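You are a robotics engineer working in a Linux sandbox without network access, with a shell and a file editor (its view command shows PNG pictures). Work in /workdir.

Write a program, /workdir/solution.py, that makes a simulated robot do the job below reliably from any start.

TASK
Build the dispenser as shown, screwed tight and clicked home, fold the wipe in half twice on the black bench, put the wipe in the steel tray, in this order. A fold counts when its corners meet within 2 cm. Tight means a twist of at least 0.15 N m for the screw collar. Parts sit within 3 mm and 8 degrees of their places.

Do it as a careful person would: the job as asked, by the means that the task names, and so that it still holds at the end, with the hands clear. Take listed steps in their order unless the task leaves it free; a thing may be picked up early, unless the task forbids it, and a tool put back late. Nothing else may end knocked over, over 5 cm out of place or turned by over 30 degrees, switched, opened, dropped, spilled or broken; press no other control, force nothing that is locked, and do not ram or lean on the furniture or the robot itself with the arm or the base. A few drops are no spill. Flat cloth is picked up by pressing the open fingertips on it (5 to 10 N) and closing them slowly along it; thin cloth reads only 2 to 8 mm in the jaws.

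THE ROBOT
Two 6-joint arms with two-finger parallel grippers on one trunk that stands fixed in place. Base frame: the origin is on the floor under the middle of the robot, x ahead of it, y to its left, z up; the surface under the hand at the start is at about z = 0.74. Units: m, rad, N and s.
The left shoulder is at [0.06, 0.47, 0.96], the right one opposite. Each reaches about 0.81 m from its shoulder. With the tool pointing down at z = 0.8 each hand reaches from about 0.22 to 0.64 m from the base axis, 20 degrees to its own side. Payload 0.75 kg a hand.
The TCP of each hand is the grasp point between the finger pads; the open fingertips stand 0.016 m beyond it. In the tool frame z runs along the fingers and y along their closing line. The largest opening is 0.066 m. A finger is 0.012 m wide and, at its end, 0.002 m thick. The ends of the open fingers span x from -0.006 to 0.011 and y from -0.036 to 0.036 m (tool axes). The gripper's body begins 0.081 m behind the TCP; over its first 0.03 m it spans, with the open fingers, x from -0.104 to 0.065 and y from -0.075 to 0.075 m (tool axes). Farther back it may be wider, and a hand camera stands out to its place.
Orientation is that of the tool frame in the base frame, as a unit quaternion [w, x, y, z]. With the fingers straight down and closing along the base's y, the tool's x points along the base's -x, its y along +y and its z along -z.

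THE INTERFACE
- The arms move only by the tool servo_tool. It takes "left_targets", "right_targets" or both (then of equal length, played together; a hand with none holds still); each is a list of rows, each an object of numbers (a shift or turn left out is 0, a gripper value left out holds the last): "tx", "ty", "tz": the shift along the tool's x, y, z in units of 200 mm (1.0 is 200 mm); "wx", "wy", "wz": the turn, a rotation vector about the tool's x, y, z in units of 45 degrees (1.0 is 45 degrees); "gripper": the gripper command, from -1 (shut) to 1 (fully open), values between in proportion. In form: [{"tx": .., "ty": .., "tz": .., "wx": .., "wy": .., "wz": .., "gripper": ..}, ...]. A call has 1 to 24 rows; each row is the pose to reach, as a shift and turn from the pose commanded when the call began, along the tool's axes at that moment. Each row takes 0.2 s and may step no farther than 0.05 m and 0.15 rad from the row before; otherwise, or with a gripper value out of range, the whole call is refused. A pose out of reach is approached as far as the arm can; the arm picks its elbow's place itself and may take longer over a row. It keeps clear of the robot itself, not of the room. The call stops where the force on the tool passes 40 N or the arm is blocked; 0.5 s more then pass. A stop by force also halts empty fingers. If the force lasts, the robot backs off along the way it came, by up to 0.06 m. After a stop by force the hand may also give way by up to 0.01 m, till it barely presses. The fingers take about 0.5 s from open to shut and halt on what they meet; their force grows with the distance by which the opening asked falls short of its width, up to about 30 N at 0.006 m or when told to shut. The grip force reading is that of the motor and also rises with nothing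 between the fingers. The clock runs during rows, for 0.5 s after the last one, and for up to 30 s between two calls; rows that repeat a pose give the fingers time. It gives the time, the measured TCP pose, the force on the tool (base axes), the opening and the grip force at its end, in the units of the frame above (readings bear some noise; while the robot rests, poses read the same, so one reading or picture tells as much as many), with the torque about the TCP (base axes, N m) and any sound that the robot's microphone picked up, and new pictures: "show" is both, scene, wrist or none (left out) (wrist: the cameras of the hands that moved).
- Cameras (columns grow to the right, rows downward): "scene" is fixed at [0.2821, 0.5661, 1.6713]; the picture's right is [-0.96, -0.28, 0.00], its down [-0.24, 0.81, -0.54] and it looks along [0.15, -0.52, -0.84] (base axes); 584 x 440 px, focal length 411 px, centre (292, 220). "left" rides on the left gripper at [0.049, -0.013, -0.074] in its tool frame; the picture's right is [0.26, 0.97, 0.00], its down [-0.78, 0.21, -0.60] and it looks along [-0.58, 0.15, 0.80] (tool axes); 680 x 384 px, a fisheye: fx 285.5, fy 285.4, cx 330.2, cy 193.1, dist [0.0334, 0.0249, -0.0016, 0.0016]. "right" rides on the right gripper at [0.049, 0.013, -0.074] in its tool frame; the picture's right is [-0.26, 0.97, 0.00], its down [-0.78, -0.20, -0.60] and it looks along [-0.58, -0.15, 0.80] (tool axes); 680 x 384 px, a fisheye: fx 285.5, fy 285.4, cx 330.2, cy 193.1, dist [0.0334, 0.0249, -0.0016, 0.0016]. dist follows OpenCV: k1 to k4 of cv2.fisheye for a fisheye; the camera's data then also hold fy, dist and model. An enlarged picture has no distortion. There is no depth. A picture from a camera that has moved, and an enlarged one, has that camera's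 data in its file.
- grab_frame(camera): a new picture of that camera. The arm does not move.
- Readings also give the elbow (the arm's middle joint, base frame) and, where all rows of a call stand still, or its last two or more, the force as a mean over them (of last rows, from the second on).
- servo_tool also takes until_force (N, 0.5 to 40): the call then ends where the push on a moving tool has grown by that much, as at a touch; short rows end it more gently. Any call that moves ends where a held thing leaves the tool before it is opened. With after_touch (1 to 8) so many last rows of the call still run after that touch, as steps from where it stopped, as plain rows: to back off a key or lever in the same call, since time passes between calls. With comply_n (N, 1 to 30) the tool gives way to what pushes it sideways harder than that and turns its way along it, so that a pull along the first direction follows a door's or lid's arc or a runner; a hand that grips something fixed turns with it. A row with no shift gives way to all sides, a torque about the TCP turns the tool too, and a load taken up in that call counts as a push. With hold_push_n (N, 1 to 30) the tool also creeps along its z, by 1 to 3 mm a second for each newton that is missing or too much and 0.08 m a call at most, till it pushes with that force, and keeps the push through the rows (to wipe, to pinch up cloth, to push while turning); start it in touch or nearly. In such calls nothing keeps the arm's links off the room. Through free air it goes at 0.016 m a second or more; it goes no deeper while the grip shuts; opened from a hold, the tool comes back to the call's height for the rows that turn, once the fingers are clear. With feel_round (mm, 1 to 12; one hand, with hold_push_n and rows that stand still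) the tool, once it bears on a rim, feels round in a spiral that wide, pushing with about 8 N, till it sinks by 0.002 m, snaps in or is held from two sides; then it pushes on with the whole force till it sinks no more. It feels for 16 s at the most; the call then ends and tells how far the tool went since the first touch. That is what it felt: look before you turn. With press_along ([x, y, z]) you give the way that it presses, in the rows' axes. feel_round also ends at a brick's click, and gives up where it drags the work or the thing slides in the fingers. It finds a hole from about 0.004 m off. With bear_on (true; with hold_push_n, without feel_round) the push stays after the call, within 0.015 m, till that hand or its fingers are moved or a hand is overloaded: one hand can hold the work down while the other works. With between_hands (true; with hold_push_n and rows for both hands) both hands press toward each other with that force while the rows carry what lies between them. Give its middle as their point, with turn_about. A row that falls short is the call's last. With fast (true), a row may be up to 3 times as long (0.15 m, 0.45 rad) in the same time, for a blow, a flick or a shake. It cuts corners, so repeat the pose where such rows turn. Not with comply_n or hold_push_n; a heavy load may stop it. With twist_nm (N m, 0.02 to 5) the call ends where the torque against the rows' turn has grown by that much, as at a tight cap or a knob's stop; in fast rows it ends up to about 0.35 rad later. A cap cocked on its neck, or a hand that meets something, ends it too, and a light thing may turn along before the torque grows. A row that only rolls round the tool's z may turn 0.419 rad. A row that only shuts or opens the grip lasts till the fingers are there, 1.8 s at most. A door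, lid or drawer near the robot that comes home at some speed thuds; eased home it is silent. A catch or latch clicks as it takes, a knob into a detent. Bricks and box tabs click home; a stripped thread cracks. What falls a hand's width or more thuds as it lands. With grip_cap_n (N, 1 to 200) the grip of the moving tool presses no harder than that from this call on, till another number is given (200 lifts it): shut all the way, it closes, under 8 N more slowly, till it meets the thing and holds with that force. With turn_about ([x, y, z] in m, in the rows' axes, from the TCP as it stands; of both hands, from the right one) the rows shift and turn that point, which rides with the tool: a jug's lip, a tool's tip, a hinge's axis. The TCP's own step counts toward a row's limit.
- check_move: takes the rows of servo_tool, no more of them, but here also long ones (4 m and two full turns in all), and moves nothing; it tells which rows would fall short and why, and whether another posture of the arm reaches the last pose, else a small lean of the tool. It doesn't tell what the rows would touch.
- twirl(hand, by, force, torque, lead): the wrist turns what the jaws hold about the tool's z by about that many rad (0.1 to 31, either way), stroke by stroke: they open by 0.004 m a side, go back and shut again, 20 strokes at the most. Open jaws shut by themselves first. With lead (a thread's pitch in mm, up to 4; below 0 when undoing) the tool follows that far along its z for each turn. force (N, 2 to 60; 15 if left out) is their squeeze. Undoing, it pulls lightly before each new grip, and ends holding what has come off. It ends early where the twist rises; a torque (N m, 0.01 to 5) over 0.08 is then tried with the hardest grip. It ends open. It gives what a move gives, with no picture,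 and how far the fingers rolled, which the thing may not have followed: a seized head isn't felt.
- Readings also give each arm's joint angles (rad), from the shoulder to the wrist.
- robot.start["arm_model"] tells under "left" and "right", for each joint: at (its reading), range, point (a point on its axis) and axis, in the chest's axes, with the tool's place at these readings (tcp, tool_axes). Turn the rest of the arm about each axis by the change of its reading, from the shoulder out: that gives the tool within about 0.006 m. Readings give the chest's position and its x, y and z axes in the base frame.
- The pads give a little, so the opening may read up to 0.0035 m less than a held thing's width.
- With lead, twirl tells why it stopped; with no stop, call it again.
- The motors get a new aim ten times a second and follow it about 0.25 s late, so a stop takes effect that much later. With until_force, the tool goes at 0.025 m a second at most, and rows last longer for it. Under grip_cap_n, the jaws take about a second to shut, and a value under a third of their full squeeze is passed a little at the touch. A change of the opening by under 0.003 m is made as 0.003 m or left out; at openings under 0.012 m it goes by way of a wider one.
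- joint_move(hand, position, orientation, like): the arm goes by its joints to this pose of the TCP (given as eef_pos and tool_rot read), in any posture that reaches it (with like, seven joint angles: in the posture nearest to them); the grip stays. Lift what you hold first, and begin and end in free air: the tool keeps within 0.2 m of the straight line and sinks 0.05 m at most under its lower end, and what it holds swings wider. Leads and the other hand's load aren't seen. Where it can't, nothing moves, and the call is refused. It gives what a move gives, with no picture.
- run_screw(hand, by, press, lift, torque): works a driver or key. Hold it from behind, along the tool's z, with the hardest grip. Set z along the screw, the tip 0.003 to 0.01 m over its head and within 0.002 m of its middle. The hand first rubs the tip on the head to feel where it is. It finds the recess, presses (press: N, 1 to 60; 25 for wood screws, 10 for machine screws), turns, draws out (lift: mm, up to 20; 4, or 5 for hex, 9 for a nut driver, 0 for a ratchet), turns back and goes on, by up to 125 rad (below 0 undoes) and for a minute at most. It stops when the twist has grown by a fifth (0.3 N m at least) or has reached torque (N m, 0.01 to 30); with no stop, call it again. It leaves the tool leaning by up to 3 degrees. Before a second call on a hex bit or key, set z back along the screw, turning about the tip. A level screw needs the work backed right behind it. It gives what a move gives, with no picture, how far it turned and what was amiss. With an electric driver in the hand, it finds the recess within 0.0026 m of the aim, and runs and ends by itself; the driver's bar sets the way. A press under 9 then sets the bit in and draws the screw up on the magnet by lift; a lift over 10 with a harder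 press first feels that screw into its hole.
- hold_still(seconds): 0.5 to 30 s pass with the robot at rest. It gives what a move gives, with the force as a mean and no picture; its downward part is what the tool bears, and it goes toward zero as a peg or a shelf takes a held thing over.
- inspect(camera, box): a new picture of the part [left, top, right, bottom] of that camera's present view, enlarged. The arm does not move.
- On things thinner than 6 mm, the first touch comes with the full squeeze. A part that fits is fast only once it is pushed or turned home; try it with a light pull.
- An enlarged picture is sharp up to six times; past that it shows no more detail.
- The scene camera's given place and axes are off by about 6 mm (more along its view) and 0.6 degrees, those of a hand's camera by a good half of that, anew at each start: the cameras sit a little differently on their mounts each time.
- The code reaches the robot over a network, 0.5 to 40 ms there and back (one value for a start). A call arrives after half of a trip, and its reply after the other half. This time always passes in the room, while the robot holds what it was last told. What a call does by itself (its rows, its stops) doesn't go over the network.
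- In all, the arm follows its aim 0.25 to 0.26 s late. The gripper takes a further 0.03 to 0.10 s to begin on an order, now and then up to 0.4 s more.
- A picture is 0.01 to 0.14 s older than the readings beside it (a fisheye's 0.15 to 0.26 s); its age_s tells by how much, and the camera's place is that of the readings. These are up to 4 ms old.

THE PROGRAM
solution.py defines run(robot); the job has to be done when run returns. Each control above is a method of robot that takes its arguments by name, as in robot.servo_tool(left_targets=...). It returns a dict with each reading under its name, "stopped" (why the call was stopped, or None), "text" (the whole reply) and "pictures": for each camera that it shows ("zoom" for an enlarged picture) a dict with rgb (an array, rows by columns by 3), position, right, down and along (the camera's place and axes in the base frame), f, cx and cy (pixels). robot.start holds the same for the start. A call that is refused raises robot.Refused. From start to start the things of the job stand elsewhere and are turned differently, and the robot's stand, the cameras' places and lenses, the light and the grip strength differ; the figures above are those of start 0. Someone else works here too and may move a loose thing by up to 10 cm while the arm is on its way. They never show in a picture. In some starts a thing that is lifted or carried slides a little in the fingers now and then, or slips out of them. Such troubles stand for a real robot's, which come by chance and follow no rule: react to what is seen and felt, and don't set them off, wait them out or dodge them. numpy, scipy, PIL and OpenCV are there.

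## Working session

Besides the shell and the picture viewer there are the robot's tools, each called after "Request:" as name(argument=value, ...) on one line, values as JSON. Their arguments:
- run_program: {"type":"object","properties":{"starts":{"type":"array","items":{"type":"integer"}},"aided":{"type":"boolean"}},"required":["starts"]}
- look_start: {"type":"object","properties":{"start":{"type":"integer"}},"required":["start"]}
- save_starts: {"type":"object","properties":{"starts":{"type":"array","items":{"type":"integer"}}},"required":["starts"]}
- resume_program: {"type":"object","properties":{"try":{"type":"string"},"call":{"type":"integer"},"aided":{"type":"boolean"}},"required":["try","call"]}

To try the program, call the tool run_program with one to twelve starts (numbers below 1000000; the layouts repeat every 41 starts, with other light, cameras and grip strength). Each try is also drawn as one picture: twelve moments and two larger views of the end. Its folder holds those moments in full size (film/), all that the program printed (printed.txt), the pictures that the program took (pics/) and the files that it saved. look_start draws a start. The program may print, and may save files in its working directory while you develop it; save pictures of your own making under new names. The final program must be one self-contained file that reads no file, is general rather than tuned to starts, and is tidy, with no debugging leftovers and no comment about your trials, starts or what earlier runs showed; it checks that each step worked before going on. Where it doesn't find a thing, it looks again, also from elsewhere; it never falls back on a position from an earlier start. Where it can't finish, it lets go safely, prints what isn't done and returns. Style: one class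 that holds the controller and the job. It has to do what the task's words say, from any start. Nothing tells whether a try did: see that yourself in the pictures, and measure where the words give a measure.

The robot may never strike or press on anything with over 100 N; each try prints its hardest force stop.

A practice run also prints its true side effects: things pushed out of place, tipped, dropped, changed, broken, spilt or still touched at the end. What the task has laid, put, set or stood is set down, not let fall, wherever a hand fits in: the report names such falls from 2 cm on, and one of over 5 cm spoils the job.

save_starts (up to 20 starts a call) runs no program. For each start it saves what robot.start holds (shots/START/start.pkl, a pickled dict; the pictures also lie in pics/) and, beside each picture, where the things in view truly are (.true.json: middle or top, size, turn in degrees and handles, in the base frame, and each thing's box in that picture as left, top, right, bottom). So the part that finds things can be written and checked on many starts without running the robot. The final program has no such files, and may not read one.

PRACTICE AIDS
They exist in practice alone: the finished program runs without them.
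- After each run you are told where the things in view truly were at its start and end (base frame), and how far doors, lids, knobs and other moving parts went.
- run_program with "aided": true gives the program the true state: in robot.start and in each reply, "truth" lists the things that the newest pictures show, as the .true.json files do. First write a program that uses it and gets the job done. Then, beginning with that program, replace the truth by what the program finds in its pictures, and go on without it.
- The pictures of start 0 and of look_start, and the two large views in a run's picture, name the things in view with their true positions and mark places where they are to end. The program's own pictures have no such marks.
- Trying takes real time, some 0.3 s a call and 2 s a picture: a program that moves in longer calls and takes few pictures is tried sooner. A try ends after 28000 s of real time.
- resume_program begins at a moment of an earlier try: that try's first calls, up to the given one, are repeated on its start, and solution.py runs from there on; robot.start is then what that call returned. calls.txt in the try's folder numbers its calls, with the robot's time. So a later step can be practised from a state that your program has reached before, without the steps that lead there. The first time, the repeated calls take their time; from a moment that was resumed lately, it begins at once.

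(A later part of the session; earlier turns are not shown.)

View /workdir/tmp/m.jpg

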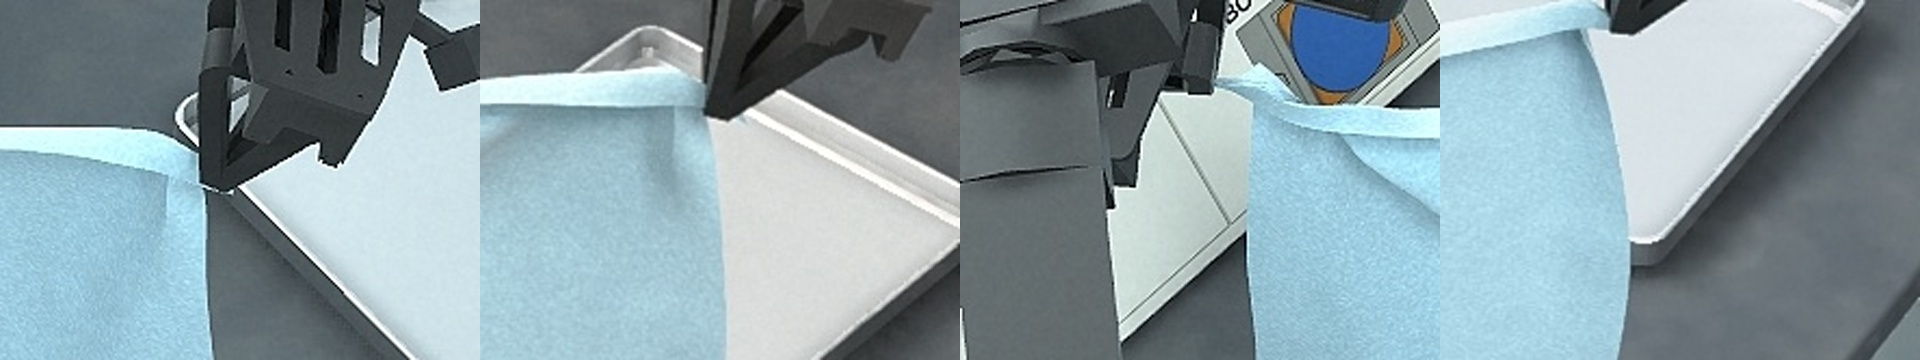

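```bash
cd /workdir && ls src dev tools && wc -l src/*
```

```text
dev:
asm1.py
cache.py
cloth1.py
cloth10.py
cloth11.py
cloth2.py
cloth3.py
cloth4.py
cloth5.py
cloth6.py
cloth7.py
cloth8.py
cloth9.py
cloth_util.py
fine1.py
fine2.py
grip1.py
peck1.py
spy.py
survey0.py
util.py

src:
00_head.py
05_shapes.py
06_parts.py
10_class.py
20_arm.py
30_vision.py
40_survey.py
50_plan.py
60_build.py
70_wipe.py

tools:
ba.py
build.py
cache.py
cl.py
core.py
dry.py
ed.py
kin.py
lay.py
lg.sh
m.py
models.py
mont.py
off.py
   105 src/00_head.py
    72 src/05_shapes.py
   107 src/06_parts.py
    34 src/10_class.py
   225 src/20_arm.py
   223 src/30_vision.py
   199 src/40_survey.py
   106 src/50_plan.py
   466 src/60_build.py
   348 src/70_wipe.py
  1885 total
```

```bash
cd /workdir && cat src/70_wipe.py
```

```text
    # ------------------------------------------------------------------ seeing the wipe

    @staticmethod
    def paleness(view, colours):
        """How much brighter and bluer than the bench in a view these colours are: about 1 for the wipe."""
        pixels = view.rgb[::4, ::4].reshape(-1, 3)
        share = pixels[:, 1] / np.percentile(pixels[:, 1], 98)
        ratios = np.log((colours + 5) / (np.median(pixels[np.abs(share - 0.48) < 0.17], axis=0) + 5))
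        red, green, blue = np.moveaxis(ratios, -1, 0)
        return np.maximum(green, 0.1 * green) + 1.4 * np.maximum(green + blue - 2 * red, 0)

    def cloth(self, views, centre, reach, cell):
        """Points of the largest pale patch on the bench within reach of a centre, and points seen to be bare."""
        counts = np.full(2, 4 * int(reach / cell / 2))
        origin = centre[:2] - (counts - 1) * cell / 2
        points = np.dstack([origin + np.moveaxis(np.indices(counts), 0, 2) * cell, np.full(counts, BENCH)])
        votes = 0
        for view in views:
            image, weight = self.chart(view, origin, cell, counts, BENCH + 0.003)
            votes += weight * np.sign(self.paleness(view, cv2.GaussianBlur(image, (0, 0), 0.8)) - 0.5)
        free = (self.room_at(points) > 0) & (np.abs(apply(inverse(self.places['tray'].pose), points)).max(2) > 0.112)
        patches, _ = ndimage.label(ndimage.binary_opening((votes > 0) & free))
        return points[patches == np.bincount(patches.ravel(), minlength=2)[1:].argmax() + 1], points[votes < 0]

    def find_wipe(self):
        """Look down on the wipe and renew the places of its corners."""
        arm, centre = self.right, self.wipe.mean(0)
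        way = azimuth(centre - arm.shoulder)
        spot = arm.shoulder + heading(way) * np.clip(norm((centre - arm.shoulder)[:2]) - 0.12, 0.3, 0.45)
        self.park(self.left)
        views = self.tour(arm, [(*spot[:2], 0.97, way + yaw, lean, way) for yaw, lean in ((0.6, 0), (0, -0.35), (-0.6, 0))])
        points, _ = self.cloth(views, centre, 0.32, 0.002)
        self.show_cloth('wipe', views, centre, 0.32, 0.002, points)  # dev
        first = self.bisector(self.corner(self.wipe, 0, 1)) + np.pi
        first += wrap(np.radians(cv2.minAreaRect(points[:, :2].astype(np.float32))[2] + 45) - first, np.pi / 2)
        step = -np.sign(np.linalg.det(self.corner(self.wipe, 0, 1))) * np.pi / 2
        self.wipe = np.array([self.apex(points, heading(first + i * step)) for i in range(4)])

    @staticmethod
    def apex(points, outward):
        """Where the two edges meet that bound the points at a right-angled corner."""
        sides = [heading(azimuth(outward) + way * np.pi / 4) for way in (-1, 1)]
        near = points[points @ outward > (points @ outward).max() - 0.018]
        return Z * BENCH + sum(side * np.percentile(near @ side, 99) for side in sides)

    def find_corner(self, arm, corner, reach):
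        """How far from its supposed place the hand's camera shows a corner of the wipe, or None if it doesn't."""
        view, point = self.look(arm), corner[:3, 3]
        points, bare = self.cloth([view], point, reach + 0.025, 0.001)
        self.show_cloth('corner', [view], point, reach + 0.025, 0.001, points)  # dev
        if len(points) < 300:
            return None
        apex = self.apex(points, -heading(self.bisector(corner)))
        return apex - point if np.sum(norm(bare - apex) < 0.015) > 300 and norm(apex - point) < reach else None

    # ------------------------------------------------------------------ planning for the wipe

    @staticmethod
    def corner(outline, index, other):
        """The frame of a corner of an outline: its y runs along the edge to the other corner, its x along the second."""
        edges = unit(outline[[(2 * index - other) % 4, other % 4]] - outline[index])
        return pose(outline[index], np.vstack([edges, Z]).T)

    @staticmethod
    def crease(outline):
        """The frame at the middle of the side between an outline's last two corners; its x points inward."""
        along = unit(outline[3] - outline[2])
        inward = np.cross(along, Z) * np.sign(np.cross(along, Z) @ (outline[0] - outline[2]))
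        return pose(outline[2:].mean(0), turn(Z * azimuth(inward)))

    @staticmethod
    def bisector(corner):
        return azimuth(corner[:, 0] + corner[:, 1])

    @staticmethod
    def tiptoe(point, yaw, leans):
        """Tool poses with the fingertips at a point; a lean is a level vector, as long as the fingers lean that way."""
        T = np.zeros((*np.shape(leans)[:-1], 4, 4)) + np.eye(4)
        T[..., :3, :3] = Rotation.from_rotvec(np.cross(leans, Z)).as_matrix() @ downward(yaw)
        return shifted(T, point - T[..., :3, :3] @ TIP + Z * 0.005 * np.abs(T[..., 2, :1]))

    def map_room(self):
        """Note for each cell over the bench how far it is from the nearest thing."""
        tops, rim = np.full(MAP_SIZE[:2], -1), apply(self.places['tray'].pose, resample(FORMS['tray'].lines[0], CELL)[0])
        cells = np.clip(np.round((np.vstack([self.obstacles('tray'), rim]) - MAP_ORIGIN) / CELL).astype(int), 0, MAP_SIZE - 1)
        np.maximum.at(tops, tuple(cells[:, :2].T), cells[:, 2])
        self.room = ndimage.distance_transform_edt(ndimage.grey_closing(tops, 5)[..., None] < np.arange(MAP_SIZE[2])) * CELL

    def room_at(self, points):
        cells = np.clip(((points - MAP_ORIGIN) / CELL + 0.5).astype(int), 0, MAP_SIZE - 1)
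        return self.room[cells[..., 0], cells[..., 1], cells[..., 2]]

    def stance(self, arm, corner, gap, spots, yaw, leans, costs, opening=0.02):
        """The cheapest of these leans with which the fingertips can stand at spots in a corner's frame.

        The hand keeps within gap of the corner on the side of the other hand.
        """
        probes = HAND_PROBES[:, :3] + np.outer(HAND_PROBES[:, 4], Y * opening)
        for point in apply(corner, spots):
            T = self.tiptoe(point, yaw, leans)
            q, strain = self.joints(arm, T), self.strain(arm, T)
            costs = costs + strain ** 2 + 100 * (strain > 0.95) * strain + 100 * (np.abs(q[:, 5] - q[:, 0] + yaw) > np.pi)
            chosen = costs < costs.min() + 50
            T, q, leans, costs = T[chosen], q[chosen], leans[chosen], costs[chosen]
            hand = probes @ T[:, :3, :3].transpose(0, 2, 1) + T[:, None, :3, 3]
            pitch = q[:, 1:3].sum(1, keepdims=True)
            forearm = (T[:, :3, 3] - arm.lengths[2] * T[:, :3, 2]
                       - np.arange(0, 0.25, 0.04)[:, None, None] * (heading(q[:, 0]) * np.sin(pitch) + Z * np.cos(pitch)))
            room = np.minimum((self.room_at(hand) - HAND_PROBES[:, 3]).min(1), self.room_at(forearm).min(0) - 0.05)
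            room = np.minimum(room, gap - ((hand - corner[:3, 3]) @ corner[:3, 1]).max(1))
            floor = (hand[..., 2] - HAND_PROBES[:, 3]).min(1) - BENCH + 0.012
            lack = np.maximum(0, -np.minimum(room, floor))
            costs = costs + 0.5 * np.exp(-np.maximum(room, 0) / 0.01) + 100 * (lack > 0) + 1e4 * lack
        best = costs.argmin()
        return Record(arm=arm, point=apply(corner, spots[0]), yaw=yaw, lean=leans[best], cost=costs[best])

    def pinching(self, route):
        """The stance for pinching the wipe at the start of a route, with both fingertips down."""
        source, style, options = route.source, route.style, []
        spots, wanted = np.add(style.bite, [(0, 0, 0), style.slide]), source[:3, :3] @ style.lean
        for skew in (-0.2, 0, 0.2):
            leans = np.outer(np.arange(-20, 21) * 0.05, heading(route.yaw + skew))
            options.append(self.stance(route.arm, source, style.gap, spots, route.yaw + skew, leans,
                                       style.care * norm(leans - wanted) ** 2 + 12 * skew ** 2, style.opening))
        return min(options, key=lambda option: option.cost)

    def passing(self, route, stop):
        """The stance at a stop of a hand's route."""
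        target, (*spot, swivel, along, across, care) = route.target, stop
        yaw = route.yaw + route.turn + swivel * np.sign(np.linalg.det(target))
        leans = (LEANS + [along, across, 0]) @ target[:3, :3].T
        return self.stance(route.arm, target, route.style.gap, [spot], yaw, leans, care * norm(LEANS) ** 2)

    def watching(self, route, stop):
        """A stance at this stop from which the hand's camera shows the bench round the route's target."""
        here, options = self.tool(route.arm), []
        view, spots = self.imagine(route.arm, here), apply(route.target, lathe((0, 15), (0, 40))[::6])
        for change in np.mgrid[-2:3, -1:2, -1:2].reshape(3, -1).T * 0.3:
            stance = self.passing(route, np.add(stop, [0, 0, 0, *change, 0]))
            seen = self.in_sight(view, apply(here @ inverse(self.tiptoe(stance.point, stance.yaw, stance.lean)), spots))
            stance.cost += change @ change + 5 * np.mean(~seen)
            options.append(stance)
        return min(options, key=lambda option: option.cost)

    def plan_route(self, arm, source, target, style, limit):
        """How a hand, either way round, can bring a part of the wipe from source to target at a cost under the limit."""
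        best, way = Record(cost=np.inf), azimuth(source[:3, 3] - arm.shoulder)
        for yaw in way + wrap(azimuth(source[:3, :3] @ style.facing) - way + np.array([0, np.pi])):
            route = Record(arm=arm, source=source, target=target, style=style, yaw=yaw, cost=0,
                           turn=wrap(azimuth(target[:, 1]) - azimuth(source[:, 1])))
            for stop in (style.close[-1], None, *style.lay[::2]):
                if route.cost < min(limit, best.cost):
                    route.cost += (self.passing(route, stop) if stop else self.pinching(route)).cost
            if route.cost < min(limit, best.cost):
                best = route
        return best

    def plan_routes(self, before, after, sources, targets, style, limit):
        """How both hands can bring two corners of one outline to two corners of another."""
        plan = Record(cost=0, routes=[])
        for arm, way in zip(self.arms, (1, -1)):
            plan.routes.append(self.plan_route(arm, self.corner(before, *sources[::way]), self.corner(after, *targets[::way]),
                                               style, limit - plan.cost))
            plan.cost += plan.routes[-1].cost
        return plan

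    def spare_room(self, outline):
        """How far the wipe would lie from the things on the bench and from its front edge."""
        rim = resample(outline, 0.015)[0]
        return min(self.room_at(rim).min(), outline[:, 0].min() - self.places['nest'].pose[0, 3] + NEST_SETBACK)

    def plan_laying(self, outline, limit=100):
        """How to draw the folded wipe by its second crease over the near rim of the tray and into its middle."""
        tray, source = self.places['tray'].pose, self.crease(outline)
        way = np.pi / 2 + wrap(azimuth(tray[:, 0]), np.pi / 2)
        target = pose(tray[:3, 3] - heading(way) * HALVED[2, 0] / 2, turn(Z * way))
        tail = apply(inverse(target), apply(source, X * 0.1))
        cost = 2 * angle_between(source, target) ** 2 + 100 * tail[1] ** 2
        route = self.plan_route(self.right, source, target, TRAY_LAYING, limit - cost)
        return Record(cost=cost + route.cost, routes=[route])

    def plan_second_fold(self, outline, limit=100):
        """How to turn one end of the halved wipe over onto the other; corners 0 and 1 are those of its open side."""
        best = Record(cost=np.inf)
        for end in ([0, 3], [1, 2]):
            sources = sorted(end, key=lambda i: -outline[i, 1])
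            targets = [i ^ 1 for i in sources]
            after = outline + unit(outline[sources[0]] - outline[targets[0]]) * SECOND_FOLD.haul
            after[sources] = (after[sources] + after[targets]) / 2
            room = self.spare_room(after)
            if room > 0.008:
                result = after[sorted(targets) + end[::-1]]
                cost = 0.02 / room + self.plan_laying(result, limit).cost
                plan = self.plan_routes(outline, after, sources, targets, SECOND_FOLD, min(limit, best.cost) - cost)
                if plan.cost < np.inf:
                    best = Record(cost=plan.cost + cost, routes=plan.routes, result=result)
        return best

    def plan_first_fold(self, outline):
        """How to lift the open wipe by one side, lay half of it down and bring that side back onto the other."""
        best, places = Record(cost=100), []
        for x, y, yaw in np.mgrid[0.22:0.62:0.02, -0.24:0.2:0.02, -np.pi:np.pi:np.pi / 12].reshape(3, -1).T:
            after = apply(pose((x, y, BENCH), turn(Z * yaw)), HALVED)
            room = self.spare_room(after)
            if room > 0.015:
                places.append((0.04 / room, after))
        for cost, after in sorted(places, key=lambda place: norm(place[1].mean(0)[:2] - [0.45, 0]))[:500]:
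            cost += self.plan_second_fold(after, best.cost - cost).cost
            for i in range(4):
                sources, targets = ([i, (i + 1) % 4], [0, 1]) if outline[i, 1] > outline[(i + 1) % 4, 1] else ([(i + 1) % 4, i], [1, 0])
                change = wrap(azimuth(after[1] - after[0]) - azimuth(outline[(i + 1) % 4] - outline[i]))
                if abs(change) < 2.0 and cost < best.cost:
                    plan = self.plan_routes(outline, after, sources, targets, FIRST_FOLD, best.cost - cost)
                    if plan.cost + cost < best.cost:
                        best = Record(cost=plan.cost + cost, routes=plan.routes, result=after)
        return best

    # ------------------------------------------------------------------ handling the wipe

    @staticmethod
    def displaced(stance, shift):
        return Record(**{**vars(stance), 'point': stance.point + shift})

    def touch_down(self, arm, goal):
        """Set the open fingertips on the bench and bear on them."""
        self.move(arm, shifted(goal, Z * 0.012), speed=0.01, relax=True)
        self.settle(arm, shifted(goal, Z * 0.012), TIP, 0.0015)
        self.move(arm, shifted(goal, -Z * 0.001), speed=0.005, free=False, steady=True)
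        for _ in range(4):
            before = self.tool(arm)
            self.press(arm, TIP, 4)
            self.note('touch', arm.name, offset(goal, before, TIP)[:3], offset(goal, self.tool(arm), TIP)[:3], 'roll', self.tool(arm)[2, 1], arm.force)  # dev
            if offset(before, self.tool(arm), TIP)[2] > -0.0012:
                break

    def gather(self, routes):
        """Shut the jaws slowly along the bench, giving way inward as the corners rise between them."""
        starts = [self.tool(route.arm) for route in routes]
        for _ in range(4):
            widths, moves = np.r_[np.arange(0, max(route.arm.width for route in routes), 0.005)[::-1], 0, 0], []
            for route, start in zip(routes, starts):
                arm, slide = route.arm, route.source[:3, :3] @ route.style.slide
                openings = np.minimum(widths, arm.width)
                path = [self.joints(arm, shifted(start, slide * (1 - opening / route.style.opening))) for opening in openings]
                moves.append((arm, path + self.loading(arm, TIP, 3), openings))
            if not self.drive(moves, free=False, steady=True, grip_cap_n=200)['stopped']:
                break

    def posture(self, stance):
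        return self.joints(stance.arm, self.tiptoe(stance.point, stance.yaw, stance.lean))

    def carry(self, stops, speed=0.016):
        """Move the hands together through the stops, each a list of stances; the fingertips go straight."""
        arms, postures, rows = [stance.arm for stance in stops[0]], np.array([list(map(self.posture, stop)) for stop in stops]), []
        for before, after in zip(postures, postures[1:]):
            ends = [(self.tool(arm, a), self.tool(arm, b)) for arm, a, b in zip(arms, before, after)]
            for share in self.eased(max(max(norm(offset(A, B, TIP)[:3]) / speed, angle_between(A, B) / max(0.08, 2.4 * speed)) for A, B in ends)):
                poses = map(self.tool, arms, before + share * (after - before))
                rows.append([self.joints(arm, shifted(T, apply(A + share * (B - A) - T, TIP))) for arm, T, (A, B) in zip(arms, poses, ends)])
        paths = np.swapaxes(rows, 0, 1)
        for _ in range(4):
            if not self.drive([(arm, path, None) for arm, path in zip(arms, paths)], free=False)['stopped']:
                return
            paths = paths[:, sum(norm(path - arm.q) for arm, path in zip(arms, paths)).argmin():]
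        raise Mishap('a hand is blocked')

    def follow(self, routes, stops, speed=0.02, watch=False):
        """Move the hands on through these stops of their routes; with watch their cameras end on the targets."""
        stances = [[(self.watching if watch and stop is stops[-1] else self.passing)(route, stop) for route in routes] for stop in stops]
        self.note('stances', *[[(round(s.cost, 1), round(np.degrees(s.yaw)), *(np.linalg.solve(r.target[:3, :3], s.lean)[:2] * 100).round().astype(int).tolist()) for r, s in zip(routes, both)] for both in stances])  # dev
        self.carry([[route.stance for route in routes]] + stances, speed)
        for route, stance in zip(routes, stances[-1]):
            route.stance = stance

    def straddle(self, route):
        """Set a hand's fingertips on either side of what it is to pinch."""
        arm, stance = route.arm, self.pinching(route)
        self.travel(arm, self.tiptoe(stance.point + Z * 0.035, stance.yaw, stance.lean), route.style.opening)
        miss = None if route.style is TRAY_LAYING else self.find_corner(arm, route.source, 0.04)
        if miss is not None:
            route.source = shifted(route.source, miss)
        stance = route.stance = self.pinching(route)
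        self.note('stance', arm.name, stance.point, 'yaw', np.degrees(stance.yaw), 'lean', stance.lean @ heading(self.bisector(route.source)), 'cost', stance.cost, 'seen', miss)  # dev
        self.touch_down(arm, self.tiptoe(stance.point, stance.yaw, stance.lean))

    def pinch(self, routes):
        """Take hold of the wipe where the routes begin and lift it a little."""
        for _ in range(4):
            for route in routes:
                self.straddle(route)
            self.probe('wipe', 'set')  # dev
            self.gather(routes)
            self.probe('wipe', 'shut')  # dev
            down = [self.displaced(route.stance, apply(self.tool(route.arm), TIP) - route.stance.point) for route in routes]
            for route, stance in zip(routes, down):
                route.stance = self.displaced(stance, route.source[:3, :3] @ [0.005, 0, 0.035])
            self.carry([down, [route.stance for route in routes]], 0.012)
            for route in routes:
                self.anchor(route.arm)
            self.probe('wipe', 'held', [route.arm for route in routes])  # dev
            routes = [route for route in routes if route.arm.width < 0.0006]
            if not routes:
                return
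        raise Mishap("the wipe can't be pinched")

    def release(self, routes):
        """Open the jaws no more than the cloth needs and draw the fingers out of it."""
        self.call('servo_tool', **{route.arm.name + '_targets': [{'gripper': self.grip_value(route.style.slack)}] * 3 for route in routes})
        self.probe('wipe', 'open', [routes[0].arm])  # dev
        self.carry([[route.stance for route in routes],
                    [self.displaced(route.stance, Z * 0.015 - self.tool(route.arm)[:3, 2] * 0.035) for route in routes]], 0.01)
        self.probe('wipe', 'laid', [route.arm for route in routes])  # dev

    def aim_at_corners(self, routes, reach):
        """Look where the corners lie that the held ones are to meet."""
        misses = np.array([self.seen(route, self.find_corner(route.arm, route.target, reach)) for route in routes])
        along = unit(sum(route.target[:3, 0] for route in routes))
        ahead = np.outer(misses @ along, along)
        for route, shift in zip(routes, ahead + (misses - ahead).mean(0)):
            route.target = shifted(route.target, shift)

    def fold(self, plan):
        routes, style = plan.routes, plan.routes[0].style
        self.routes = routes  # dev
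        self.pinch(routes)
        self.follow(routes, style.lay, watch=True)
        self.probe('wipe', 'crease')  # dev
        self.aim_at_corners(routes, 0.07)
        self.follow(routes, style.close[:-2], watch=True)
        self.probe('wipe', 'mid')  # dev
        self.aim_at_corners(routes, 0.03)
        self.follow(routes, style.close[-2:], 0.012)
        self.probe('wipe', 'down', self.arms)  # dev
        self.release(routes)
        self.wipe = plan.result

    def lay_in_tray(self, plan):
        routes, style = plan.routes, plan.routes[0].style
        self.routes = routes  # dev
        self.pinch(routes)
        self.follow(routes, style.lay, 0.014)
        self.probe('wipe', 'mid')  # dev
        self.follow(routes, style.close, 0.014)
        self.probe('wipe', 'down')  # dev
        self.release(routes)

    def show_cloth(self, *words): pass  # dev
```

```bash
cd /workdir && cat src/00_head.py src/06_parts.py src/10_class.py
```

```text
"""Build the alcohol dispenser, fold the wipe twice and lay it in the steel tray.

Poses are 4 x 4 matrices in the base frame; units are m, rad and N.
"""
from types import SimpleNamespace as Record

import cv2
import numpy as np
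from scipy import ndimage
from scipy.spatial import ConvexHull, cKDTree
from scipy.spatial.transform import Rotation

X, Y, Z = np.eye(3)
BENCH = 0.74                # height of the bench top
FINGERTIP = 0.016           # how far the fingertips stand beyond the TCP
OPENING = 0.066             # largest opening of the jaws
PARTS_AREA = (0.50, 0.27), (0.31, 0.37)     # middle and half sizes of where things are looked for
WIPE_AREA = (0.48, -0.08), (0.20, 0.28)
TRAY_AREA = (0.48, -0.38), (0.20, 0.24)
LEAFLET_AREA = (0.82, 0.15), (0.16, 0.30)
STATIONS = {    # where the hands look from: x, y, z, yaw, lean and the azimuth of the lean
    'left': [(0.36, 0.24, 0.98, 0.0, 0.2, 3.1), (0.42, 0.12, 0.97, 0.9, 0.3, -1.6), (0.52, 0.32, 0.96, 1.3, 0.35, -0.3),
             (0.55, 0.46, 0.97, 0.1, 0.2, 3.1), (0.34, 0.50, 0.97, -0.4, 0.35, 2.8), (0.33, 0.35, 0.96, -1.6, 0.25, 1.6),
             (0.56, 0.33, 0.95, -2.1, 0.35, 0.3), (0.47, 0.13, 0.98, -0.6, 0.1, -0.6), (0.44, 0.38, 0.98, 0.0, 0.1, 3.1)],
    'right': [(0.42, -0.35, 0.98, -0.9, 0.2, 2.2), (0.42, -0.42, 0.98, 0.6, 0.25, -2.2),
              (0.52, -0.22, 0.97, 1.7, 0.3, -0.5), (0.36, -0.12, 1.0, 1.2, 0.25, -2.4),
              (0.40, -0.06, 1.0, 0.0, 0.15, 2.5), (0.50, -0.05, 0.96, -1.2, 0.35, 1.2)]}
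ROW_KEYS = ('tx', 'ty', 'tz', 'wx', 'wy', 'wz')


def unit(v):
    v = np.asarray(v, float)
    return v / np.maximum(np.linalg.norm(v, axis=-1, keepdims=True), 1e-12)


def norm(v):
    return np.linalg.norm(v, axis=-1)


def wrap(angle, period=2 * np.pi):
    return (angle + period / 2) % period - period / 2


def heading(angle):
    return np.stack([np.cos(angle), np.sin(angle), 0.0 * angle], axis=-1)


def azimuth(v):
    return np.arctan2(v[..., 1], v[..., 0])


def turn(vector):
    """Rotation matrix of a rotation vector."""
    return cv2.Rodrigues(np.asarray(vector, float))[0]


def turn_vector(matrix):
    return Rotation.from_matrix(matrix).as_rotvec()


def angle_between(A, B):
    return np.arccos(np.clip((np.sum(A[:3, :3] * B[:3, :3]) - 1) / 2, -1, 1))


def pose(position=(0, 0, 0), rotation=np.eye(3)):
    T = np.eye(4)
    T[:3, :3], T[:3, 3] = rotation, position
    return T


def inverse(T):
    return pose(-T[:3, :3].T @ T[:3, 3], T[:3, :3].T)


def apply(T, points):
    return np.asarray(points) @ T[:3, :3].T + T[:3, 3]


def shifted(T, shift):
    moved = T.copy()
    moved[..., :3, 3] += shift
    return moved


def turned(T, vector, centre=None):
    """The pose turned by a rotation vector (base axes) about a point, by default its own origin."""
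    centre = T[:3, 3] if centre is None else centre
    R = turn(vector)
    return pose(centre + R @ (T[:3, 3] - centre), R @ T[:3, :3])


def offset(A, B, point=(0, 0, 0)):
    """How far a point that rides with a pose shifts, and how far the pose turns, from A to B."""
    return np.r_[apply(B, point) - apply(A, point), turn_vector(B[:3, :3] @ A[:3, :3].T)]


def swing(a, b):
    """Shortest rotation vector that takes direction a to direction b."""
    axis = np.cross(a, b)
    return unit(axis) * np.arctan2(norm(axis), np.dot(a, b))


def downward(yaw, lean=0.0, toward=0.0):
    """Tool axes with the fingers down, turned by yaw, the fingers then leant toward an azimuth."""
    return turn(np.cross(heading(toward), Z) * lean) @ turn(Z * yaw) @ np.diag([-1.0, 1.0, -1.0])
def square(z, half):
    return ring(z, 0, (half, half), count=4)


def labels(half_width, distance, heights):
    """Outlines of the bands of a label on each of four walls."""
    return [np.array([[distance, -half_width, low], [distance, half_width, low], [distance, half_width, high],
                      [distance, -half_width, high]]) / 1000 @ turn(Z * wall * np.pi / 2).T
            for wall in range(4) for low, high in zip(heights, heights[1:])]


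FORMS = {
    'bottle': shape([np.vstack([lathe((0, 1.9), (2, 3.85), (67.3, 3.85), (69.3, 2.35), half=(22.2, 22.2)),
                                ring(72, 15.1)]), lathe((72, 15.1), (85, 15.2), (85.9, 14.7))],
                    [ring(85.9, 9)] + labels(20.1, 26.15, (27.6, 53.3, 59.8)), middle=43, hue=(34, 14), sides=4,
                    marks=[(square(62, 27), 1)], blur=4),
    'pump': shape([lathe((-72.4, 2.8), (-30.2, 2.8)), lathe((-30.2, 2.8), (-24.1, 7.6), (0, 7.6)),
                   lathe((0, 14.5), (2.1, 14.5)), lathe((2.1, 6.2), (33.2, 6.2), (33.7, 5.7)),
                   lathe((33.7, 3.2), (40, 3.2), (40.5, 2.7))], middle=-16, sides=1,
                  rest=pose(Z * 0.0143, turn(Y * np.radians(80.9))),
                  marks=[(ring(7, 0, (21, 2.8), (-50, 0), 4), 1), (ring(13, 0, (13, 7.6), (-14, 0), 4), 1),
                         (ring(13, 0, (2, 14), (1, 0), 4), 1), (ring(18, 0, (16, 4), (20, 0), 4), 1)]),
    'stem': shape([lathe((33.7, 3.2), (39.3, 3.2), (40.5, 2))], [ring(40.5, 2), ring(39.3, 3.2), ring(33.7, 5.45)],
                  middle=36),
    'collar': shape([lathe((0, 20.9), (10.8, 20.9), (13.1, 20.6), (13.8, 20.3))], [ring(13.7, 20.4), ring(13.8, 7.35)],
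                    middle=7, hue=(0, 16), marks=[(ring(10, 21), 1)], blur=3),
    'sleeve': shape([lathe((0, 10.5), (0.6, 11.15), (24.5, 11.15), (25.1, 10.55))],
                    [ring(25.1, 10.55), ring(25.1, 7.4), ring(24.5, 6.8)], [ring(0.6, 6.8)], mouth=(0.0245, 0.0065),
                    middle=12.5, hue=(152, 25), marks=[(ring(16, 12), 1)], blur=3),
    'dish': shape([lathe((0, 7), (8.5, 22.8), (20, 23.55))],
                  [ring(20, 23.55), ring(20, 22.2)], [ring(13.5, 17)], mouth=(0.02, 0.0217), middle=14,
                  marks=[(ring(20, 23.5), 1)]),
    'cover': shape([lathe((0, 27.2), (12.2, 27.2), (13.95, 26.45), (14.7, 24.7))], middle=7.5, hue=(214, 20),
                   marks=[(ring(10, 27.5), 1)], blur=3),
    'nest': shape([block((-32, 32), (-46.2, 46.2), (0, 1.6)), block((-32.1, 32.1), (-32.1, 32.1), (1.6, 21.5))],
                  [square(21.5, 32.1), square(21.5, 28)], middle=15, sides=2,
                  marks=[(square(21.5, 32), 1), (ring(1.6, 0, (32, 46), count=4), 1)]),
    'stand': shape([lathe((0, 28), (4.8, 28)), lathe((4.8, 14), (78.9, 14))],
                   [ring(4.8, 28), ring(78.9, 14), ring(78.9, 9.1)], middle=40,
                   marks=[(ring(4.8, 28), 1), (ring(78.9, 14), 1), (ring(78.9, 9.1), -1)]),
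    'tray': shape([lathe((0, 6), (22, 10), half=(100, 100))], [ring(22, 10, (100, 100))], middle=11, sides=4,
                  marks=[(ring(22, 10, (100, 100)), 1)], blur=4),
    'leaflet': shape([np.vstack([block((-96, 96), (-210, 210), (0,)), block((-2, 2), (-210, 210), (265,))])],
                     middle=100, sides=2, marks=[(ring(0, 0, (96, 210), count=4), 1)], blur=5),
    'wipe': shape([block((-152, 152), (-152, 152), (0, 1))], hue=(195, 30), sides=4, marks=[(square(1, 152), 1)],
                  blur=12),
    'corner': shape([], [np.array([[0, 0, 1], [22, 0, 1], [0, 0, 1], [0, 22, 1]]) / 1000], middle=1, sides=1,
                    marks=[(np.array([[0, 0, 1], [30, 0, 1], [0, 30, 1]]) / 1000, 1.6)], blur=1.5),
}

# The hand in its tool frame; the finger is the one on the side of +y, with the jaws shut.
FINGER = [np.vstack([block((-1, 9), (0, 2), (16,)), block((-27, 20), (6, 25), (-50,))]),
          block((-28, 28), (6, 27), (-78, -47))]
PALM = [block((-22, 22), (-78, 78), (-108, -75)), block((15, 66), (-26, 26), (-97, -68)),
        block((-117, -20), (-27, 27), (-142, -94)), block((-42, 42), (-42, 42), (-250, -85))]
PAD = np.array([0.0035, 0, 0.012])       # middle of the gripping ends of the fingers
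HUB = np.array([0, 0, 0.012])            # the point between them that stays put when the wrist rolls
TIP = np.array([0.004, 0, FINGERTIP])    # middle of the fingertips
FINGER_FACES, PALM_FACES = [faces(body) for body in FINGER], [faces(body) for body in PALM]
FINGER_SKIN, PALM_SKIN = [np.vstack([surface_points(body, 0.014) for body in bodies]) for bodies in (FINGER, PALM)]
ROBOT_STAND = surface_points(block((120, 185), (-620, 620), (740, 835)), 0.02)

# Where a part may be gripped: height on its axis and width there. It is fitted with the first of these grips.
GRIPS = {'bottle': [(0.078, 0.029)], 'pump': [(0.019, 0.012), (-0.014, 0.0145), (-0.040, 0.005)],
         'collar': [(0.007, 0.040)], 'sleeve': [(0.014, 0.021)], 'dish': [(0.014, 0.046)], 'cover': [(0.007, 0.053)]}

# The dispenser from the bottom up. A part is aimed at onto, to within play, and ends seat above that one's origin. So
# far above the seat it clears the work (clear) and may catch on an edge (rim). A push fit is pressed at its floor.
STEPS = {
    'bottle': Record(onto='nest', play=0.003, seat=0.004, clear=0.0175, rim=0.0175, floor=None),
    'pump': Record(onto='bottle', play=0.006, seat=0.086, clear=0.0725, rim=0.0725, floor=None),
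    'collar': Record(onto='stem', play=0.0018, seat=-0.003, clear=0.0435, rim=0.025, floor=None),
    'sleeve': Record(onto='stem', play=0.0016, seat=0.005, clear=0.0355, rim=0.0287, floor=None),
    'dish': Record(onto='stem', play=0.0015, seat=0.0337, clear=0.0068, rim=0.0068, floor=0.0135),
    'cover': Record(onto='dish', play=0.002, seat=0.0137, clear=0.0063, rim=0.0063, floor=0.0147),
}
AWKWARD = 5.0                   # a part whose grasp costs more than this is first moved to a better spot
LEAD = 0.003 / (2 * np.pi)      # how far the collar sinks for each radian
COLLAR_HOME = -0.009            # its height over the pump's origin when it is right down
NEST_SETBACK = 0.207            # how far behind the bench's front edge the nest is bolted down
SIDE = 0.303                    # of the open wipe
HALVED = np.array([[0, 1, 0], [0, -1, 0], [1, -1, 0], [1, 1, 0]]) * [0.145, SIDE / 2, 0]
LEANS = np.array([(x, y, 0) for x in np.arange(-8, 9) * 0.15 for y in np.arange(-8, 9) * 0.15 if np.hypot(x, y) < 1.25])
CELL = 0.005                    # of the map of the room over the bench
MAP_ORIGIN, MAP_SIZE = np.array([0.05, -0.65, BENCH]), np.array([180, 260, 70])
# Points on the hand, the room that each needs, and how far it moves along y as the jaws open.
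HAND_PROBES = np.array([(*point, 0.018, 0) for body in PALM for point in surface_points(body, 0.026)]
                       + [(*point * [1, side, 1], 0.004, side / 2) for body in FINGER for point in surface_points(body, 0.02)
                          for side in (1, -1)])

# How a hand handles a corner of the wipe. Each stop is given from the corner that it is to meet: the fingertips' place
# (along the wipe's side, across toward the other hand, up), their swivel, their lean (along, across) and how much
# that lean matters.
FIRST_FOLD = Record(
    gap=SIDE / 2, facing=(1, 1, 0), opening=0.052, bite=(0.011, 0.011, 0), slide=(0.011, 0.011, 0), lean=(0, 0, 0), care=2,
    slack=0.02, lay=[(-0.03, 0.013, 0.29, 0.8, 0, 0, 1), (0.04, 0.013, 0.22, 0.8, 0, 0, 1), (0.15, 0.013, 0.125, 0.8, 0, 0, 1),
                     (0.11, 0.014, 0.1, 0.6, 0, 0, 1)],
    close=[(0.07, 0.015, 0.072, 0.4, 0, 0, 1), (0.042, 0.016, 0.05, 0.1, 0, 0, 1), (0.014, 0.016, 0.022, 0, 0, 0, 2)])
SECOND_FOLD = Record(
    gap=0.0725, facing=(1, 1, 0), opening=OPENING, bite=(0.01, 0.01, 0), slide=(0.012, 0.012, 0), lean=(0.6, 0.6, 0), care=3,
    haul=0.1, slack=0.016, lay=[(0.2, 0.014, 0.115, 0.3, -0.4, 0.7, 2)],
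    close=[(0.13, 0.014, 0.12, 0.7, 0, 0.7, 1), (0.08, 0.014, 0.095, 1.0, 0.3, 0.7, 1),
           (0.04, 0.014, 0.055, 1.2, 0.5, 0.6, 1), (0.022, 0.014, 0.022, 1.3, 0.6, 0.6, 3)])
TRAY_LAYING = Record(
    gap=np.inf, facing=(0, 1, 0), opening=0.046, bite=(0.005, 0, 0), slide=(0.023, 0, 0), lean=(0, 0, 0), care=2,
    slack=0.02, lay=[(0.21, 0, 0.06, 0, 0, 0, 1), (0.13, 0, 0.06, 0, 0, 0, 1)],
    close=[(0.06, 0, 0.04, 0, 0, 0, 1), (0.02, 0, 0.014, 0, 0, 0, 2)])


# What may be wrong with an arm's readings, as standard deviations: joint zeros, place of the shoulder,
# place and turn of the camera on the hand.
ARM_ERRORS = np.array([0.012, 0.008, 0.008, 0.05, 0.04, 0.055] + [0.007] * 3 + [0.004] * 3 + [0.006] * 3)
STIFFNESS = np.array([43, 265, 227, 10, 37, 10.4])     # of the joints, N m per rad


class Unfinished(Exception):
    """A step of the job can't be done."""


class Mishap(Exception):
    """Something has gone wrong that another attempt may put right."""


class DispenserJob:
    """The controller and the job."""

    def __init__(self, robot):
        self.robot = robot
        self.left, self.right = self.arms = [self.describe_arm(name) for name in ('left', 'right')]
        self.places = {}        # where each thing that isn't in a hand stands
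        self.sightings = []     # what the cameras have seen of these places
        self.missing = {}       # where things that have gone astray were last
        self.built = []         # the parts that are in their places
        self.ground = None      # outline of the part of the bench where they stood
        self.sounds = ''        # what the microphone has picked up during the present step

    @staticmethod
    def given_pose(picture):
        axes = np.array([picture['right'], picture['down'], picture['along']]).T
        return pose(picture['position'], Rotation.from_matrix(axes).as_matrix())
```

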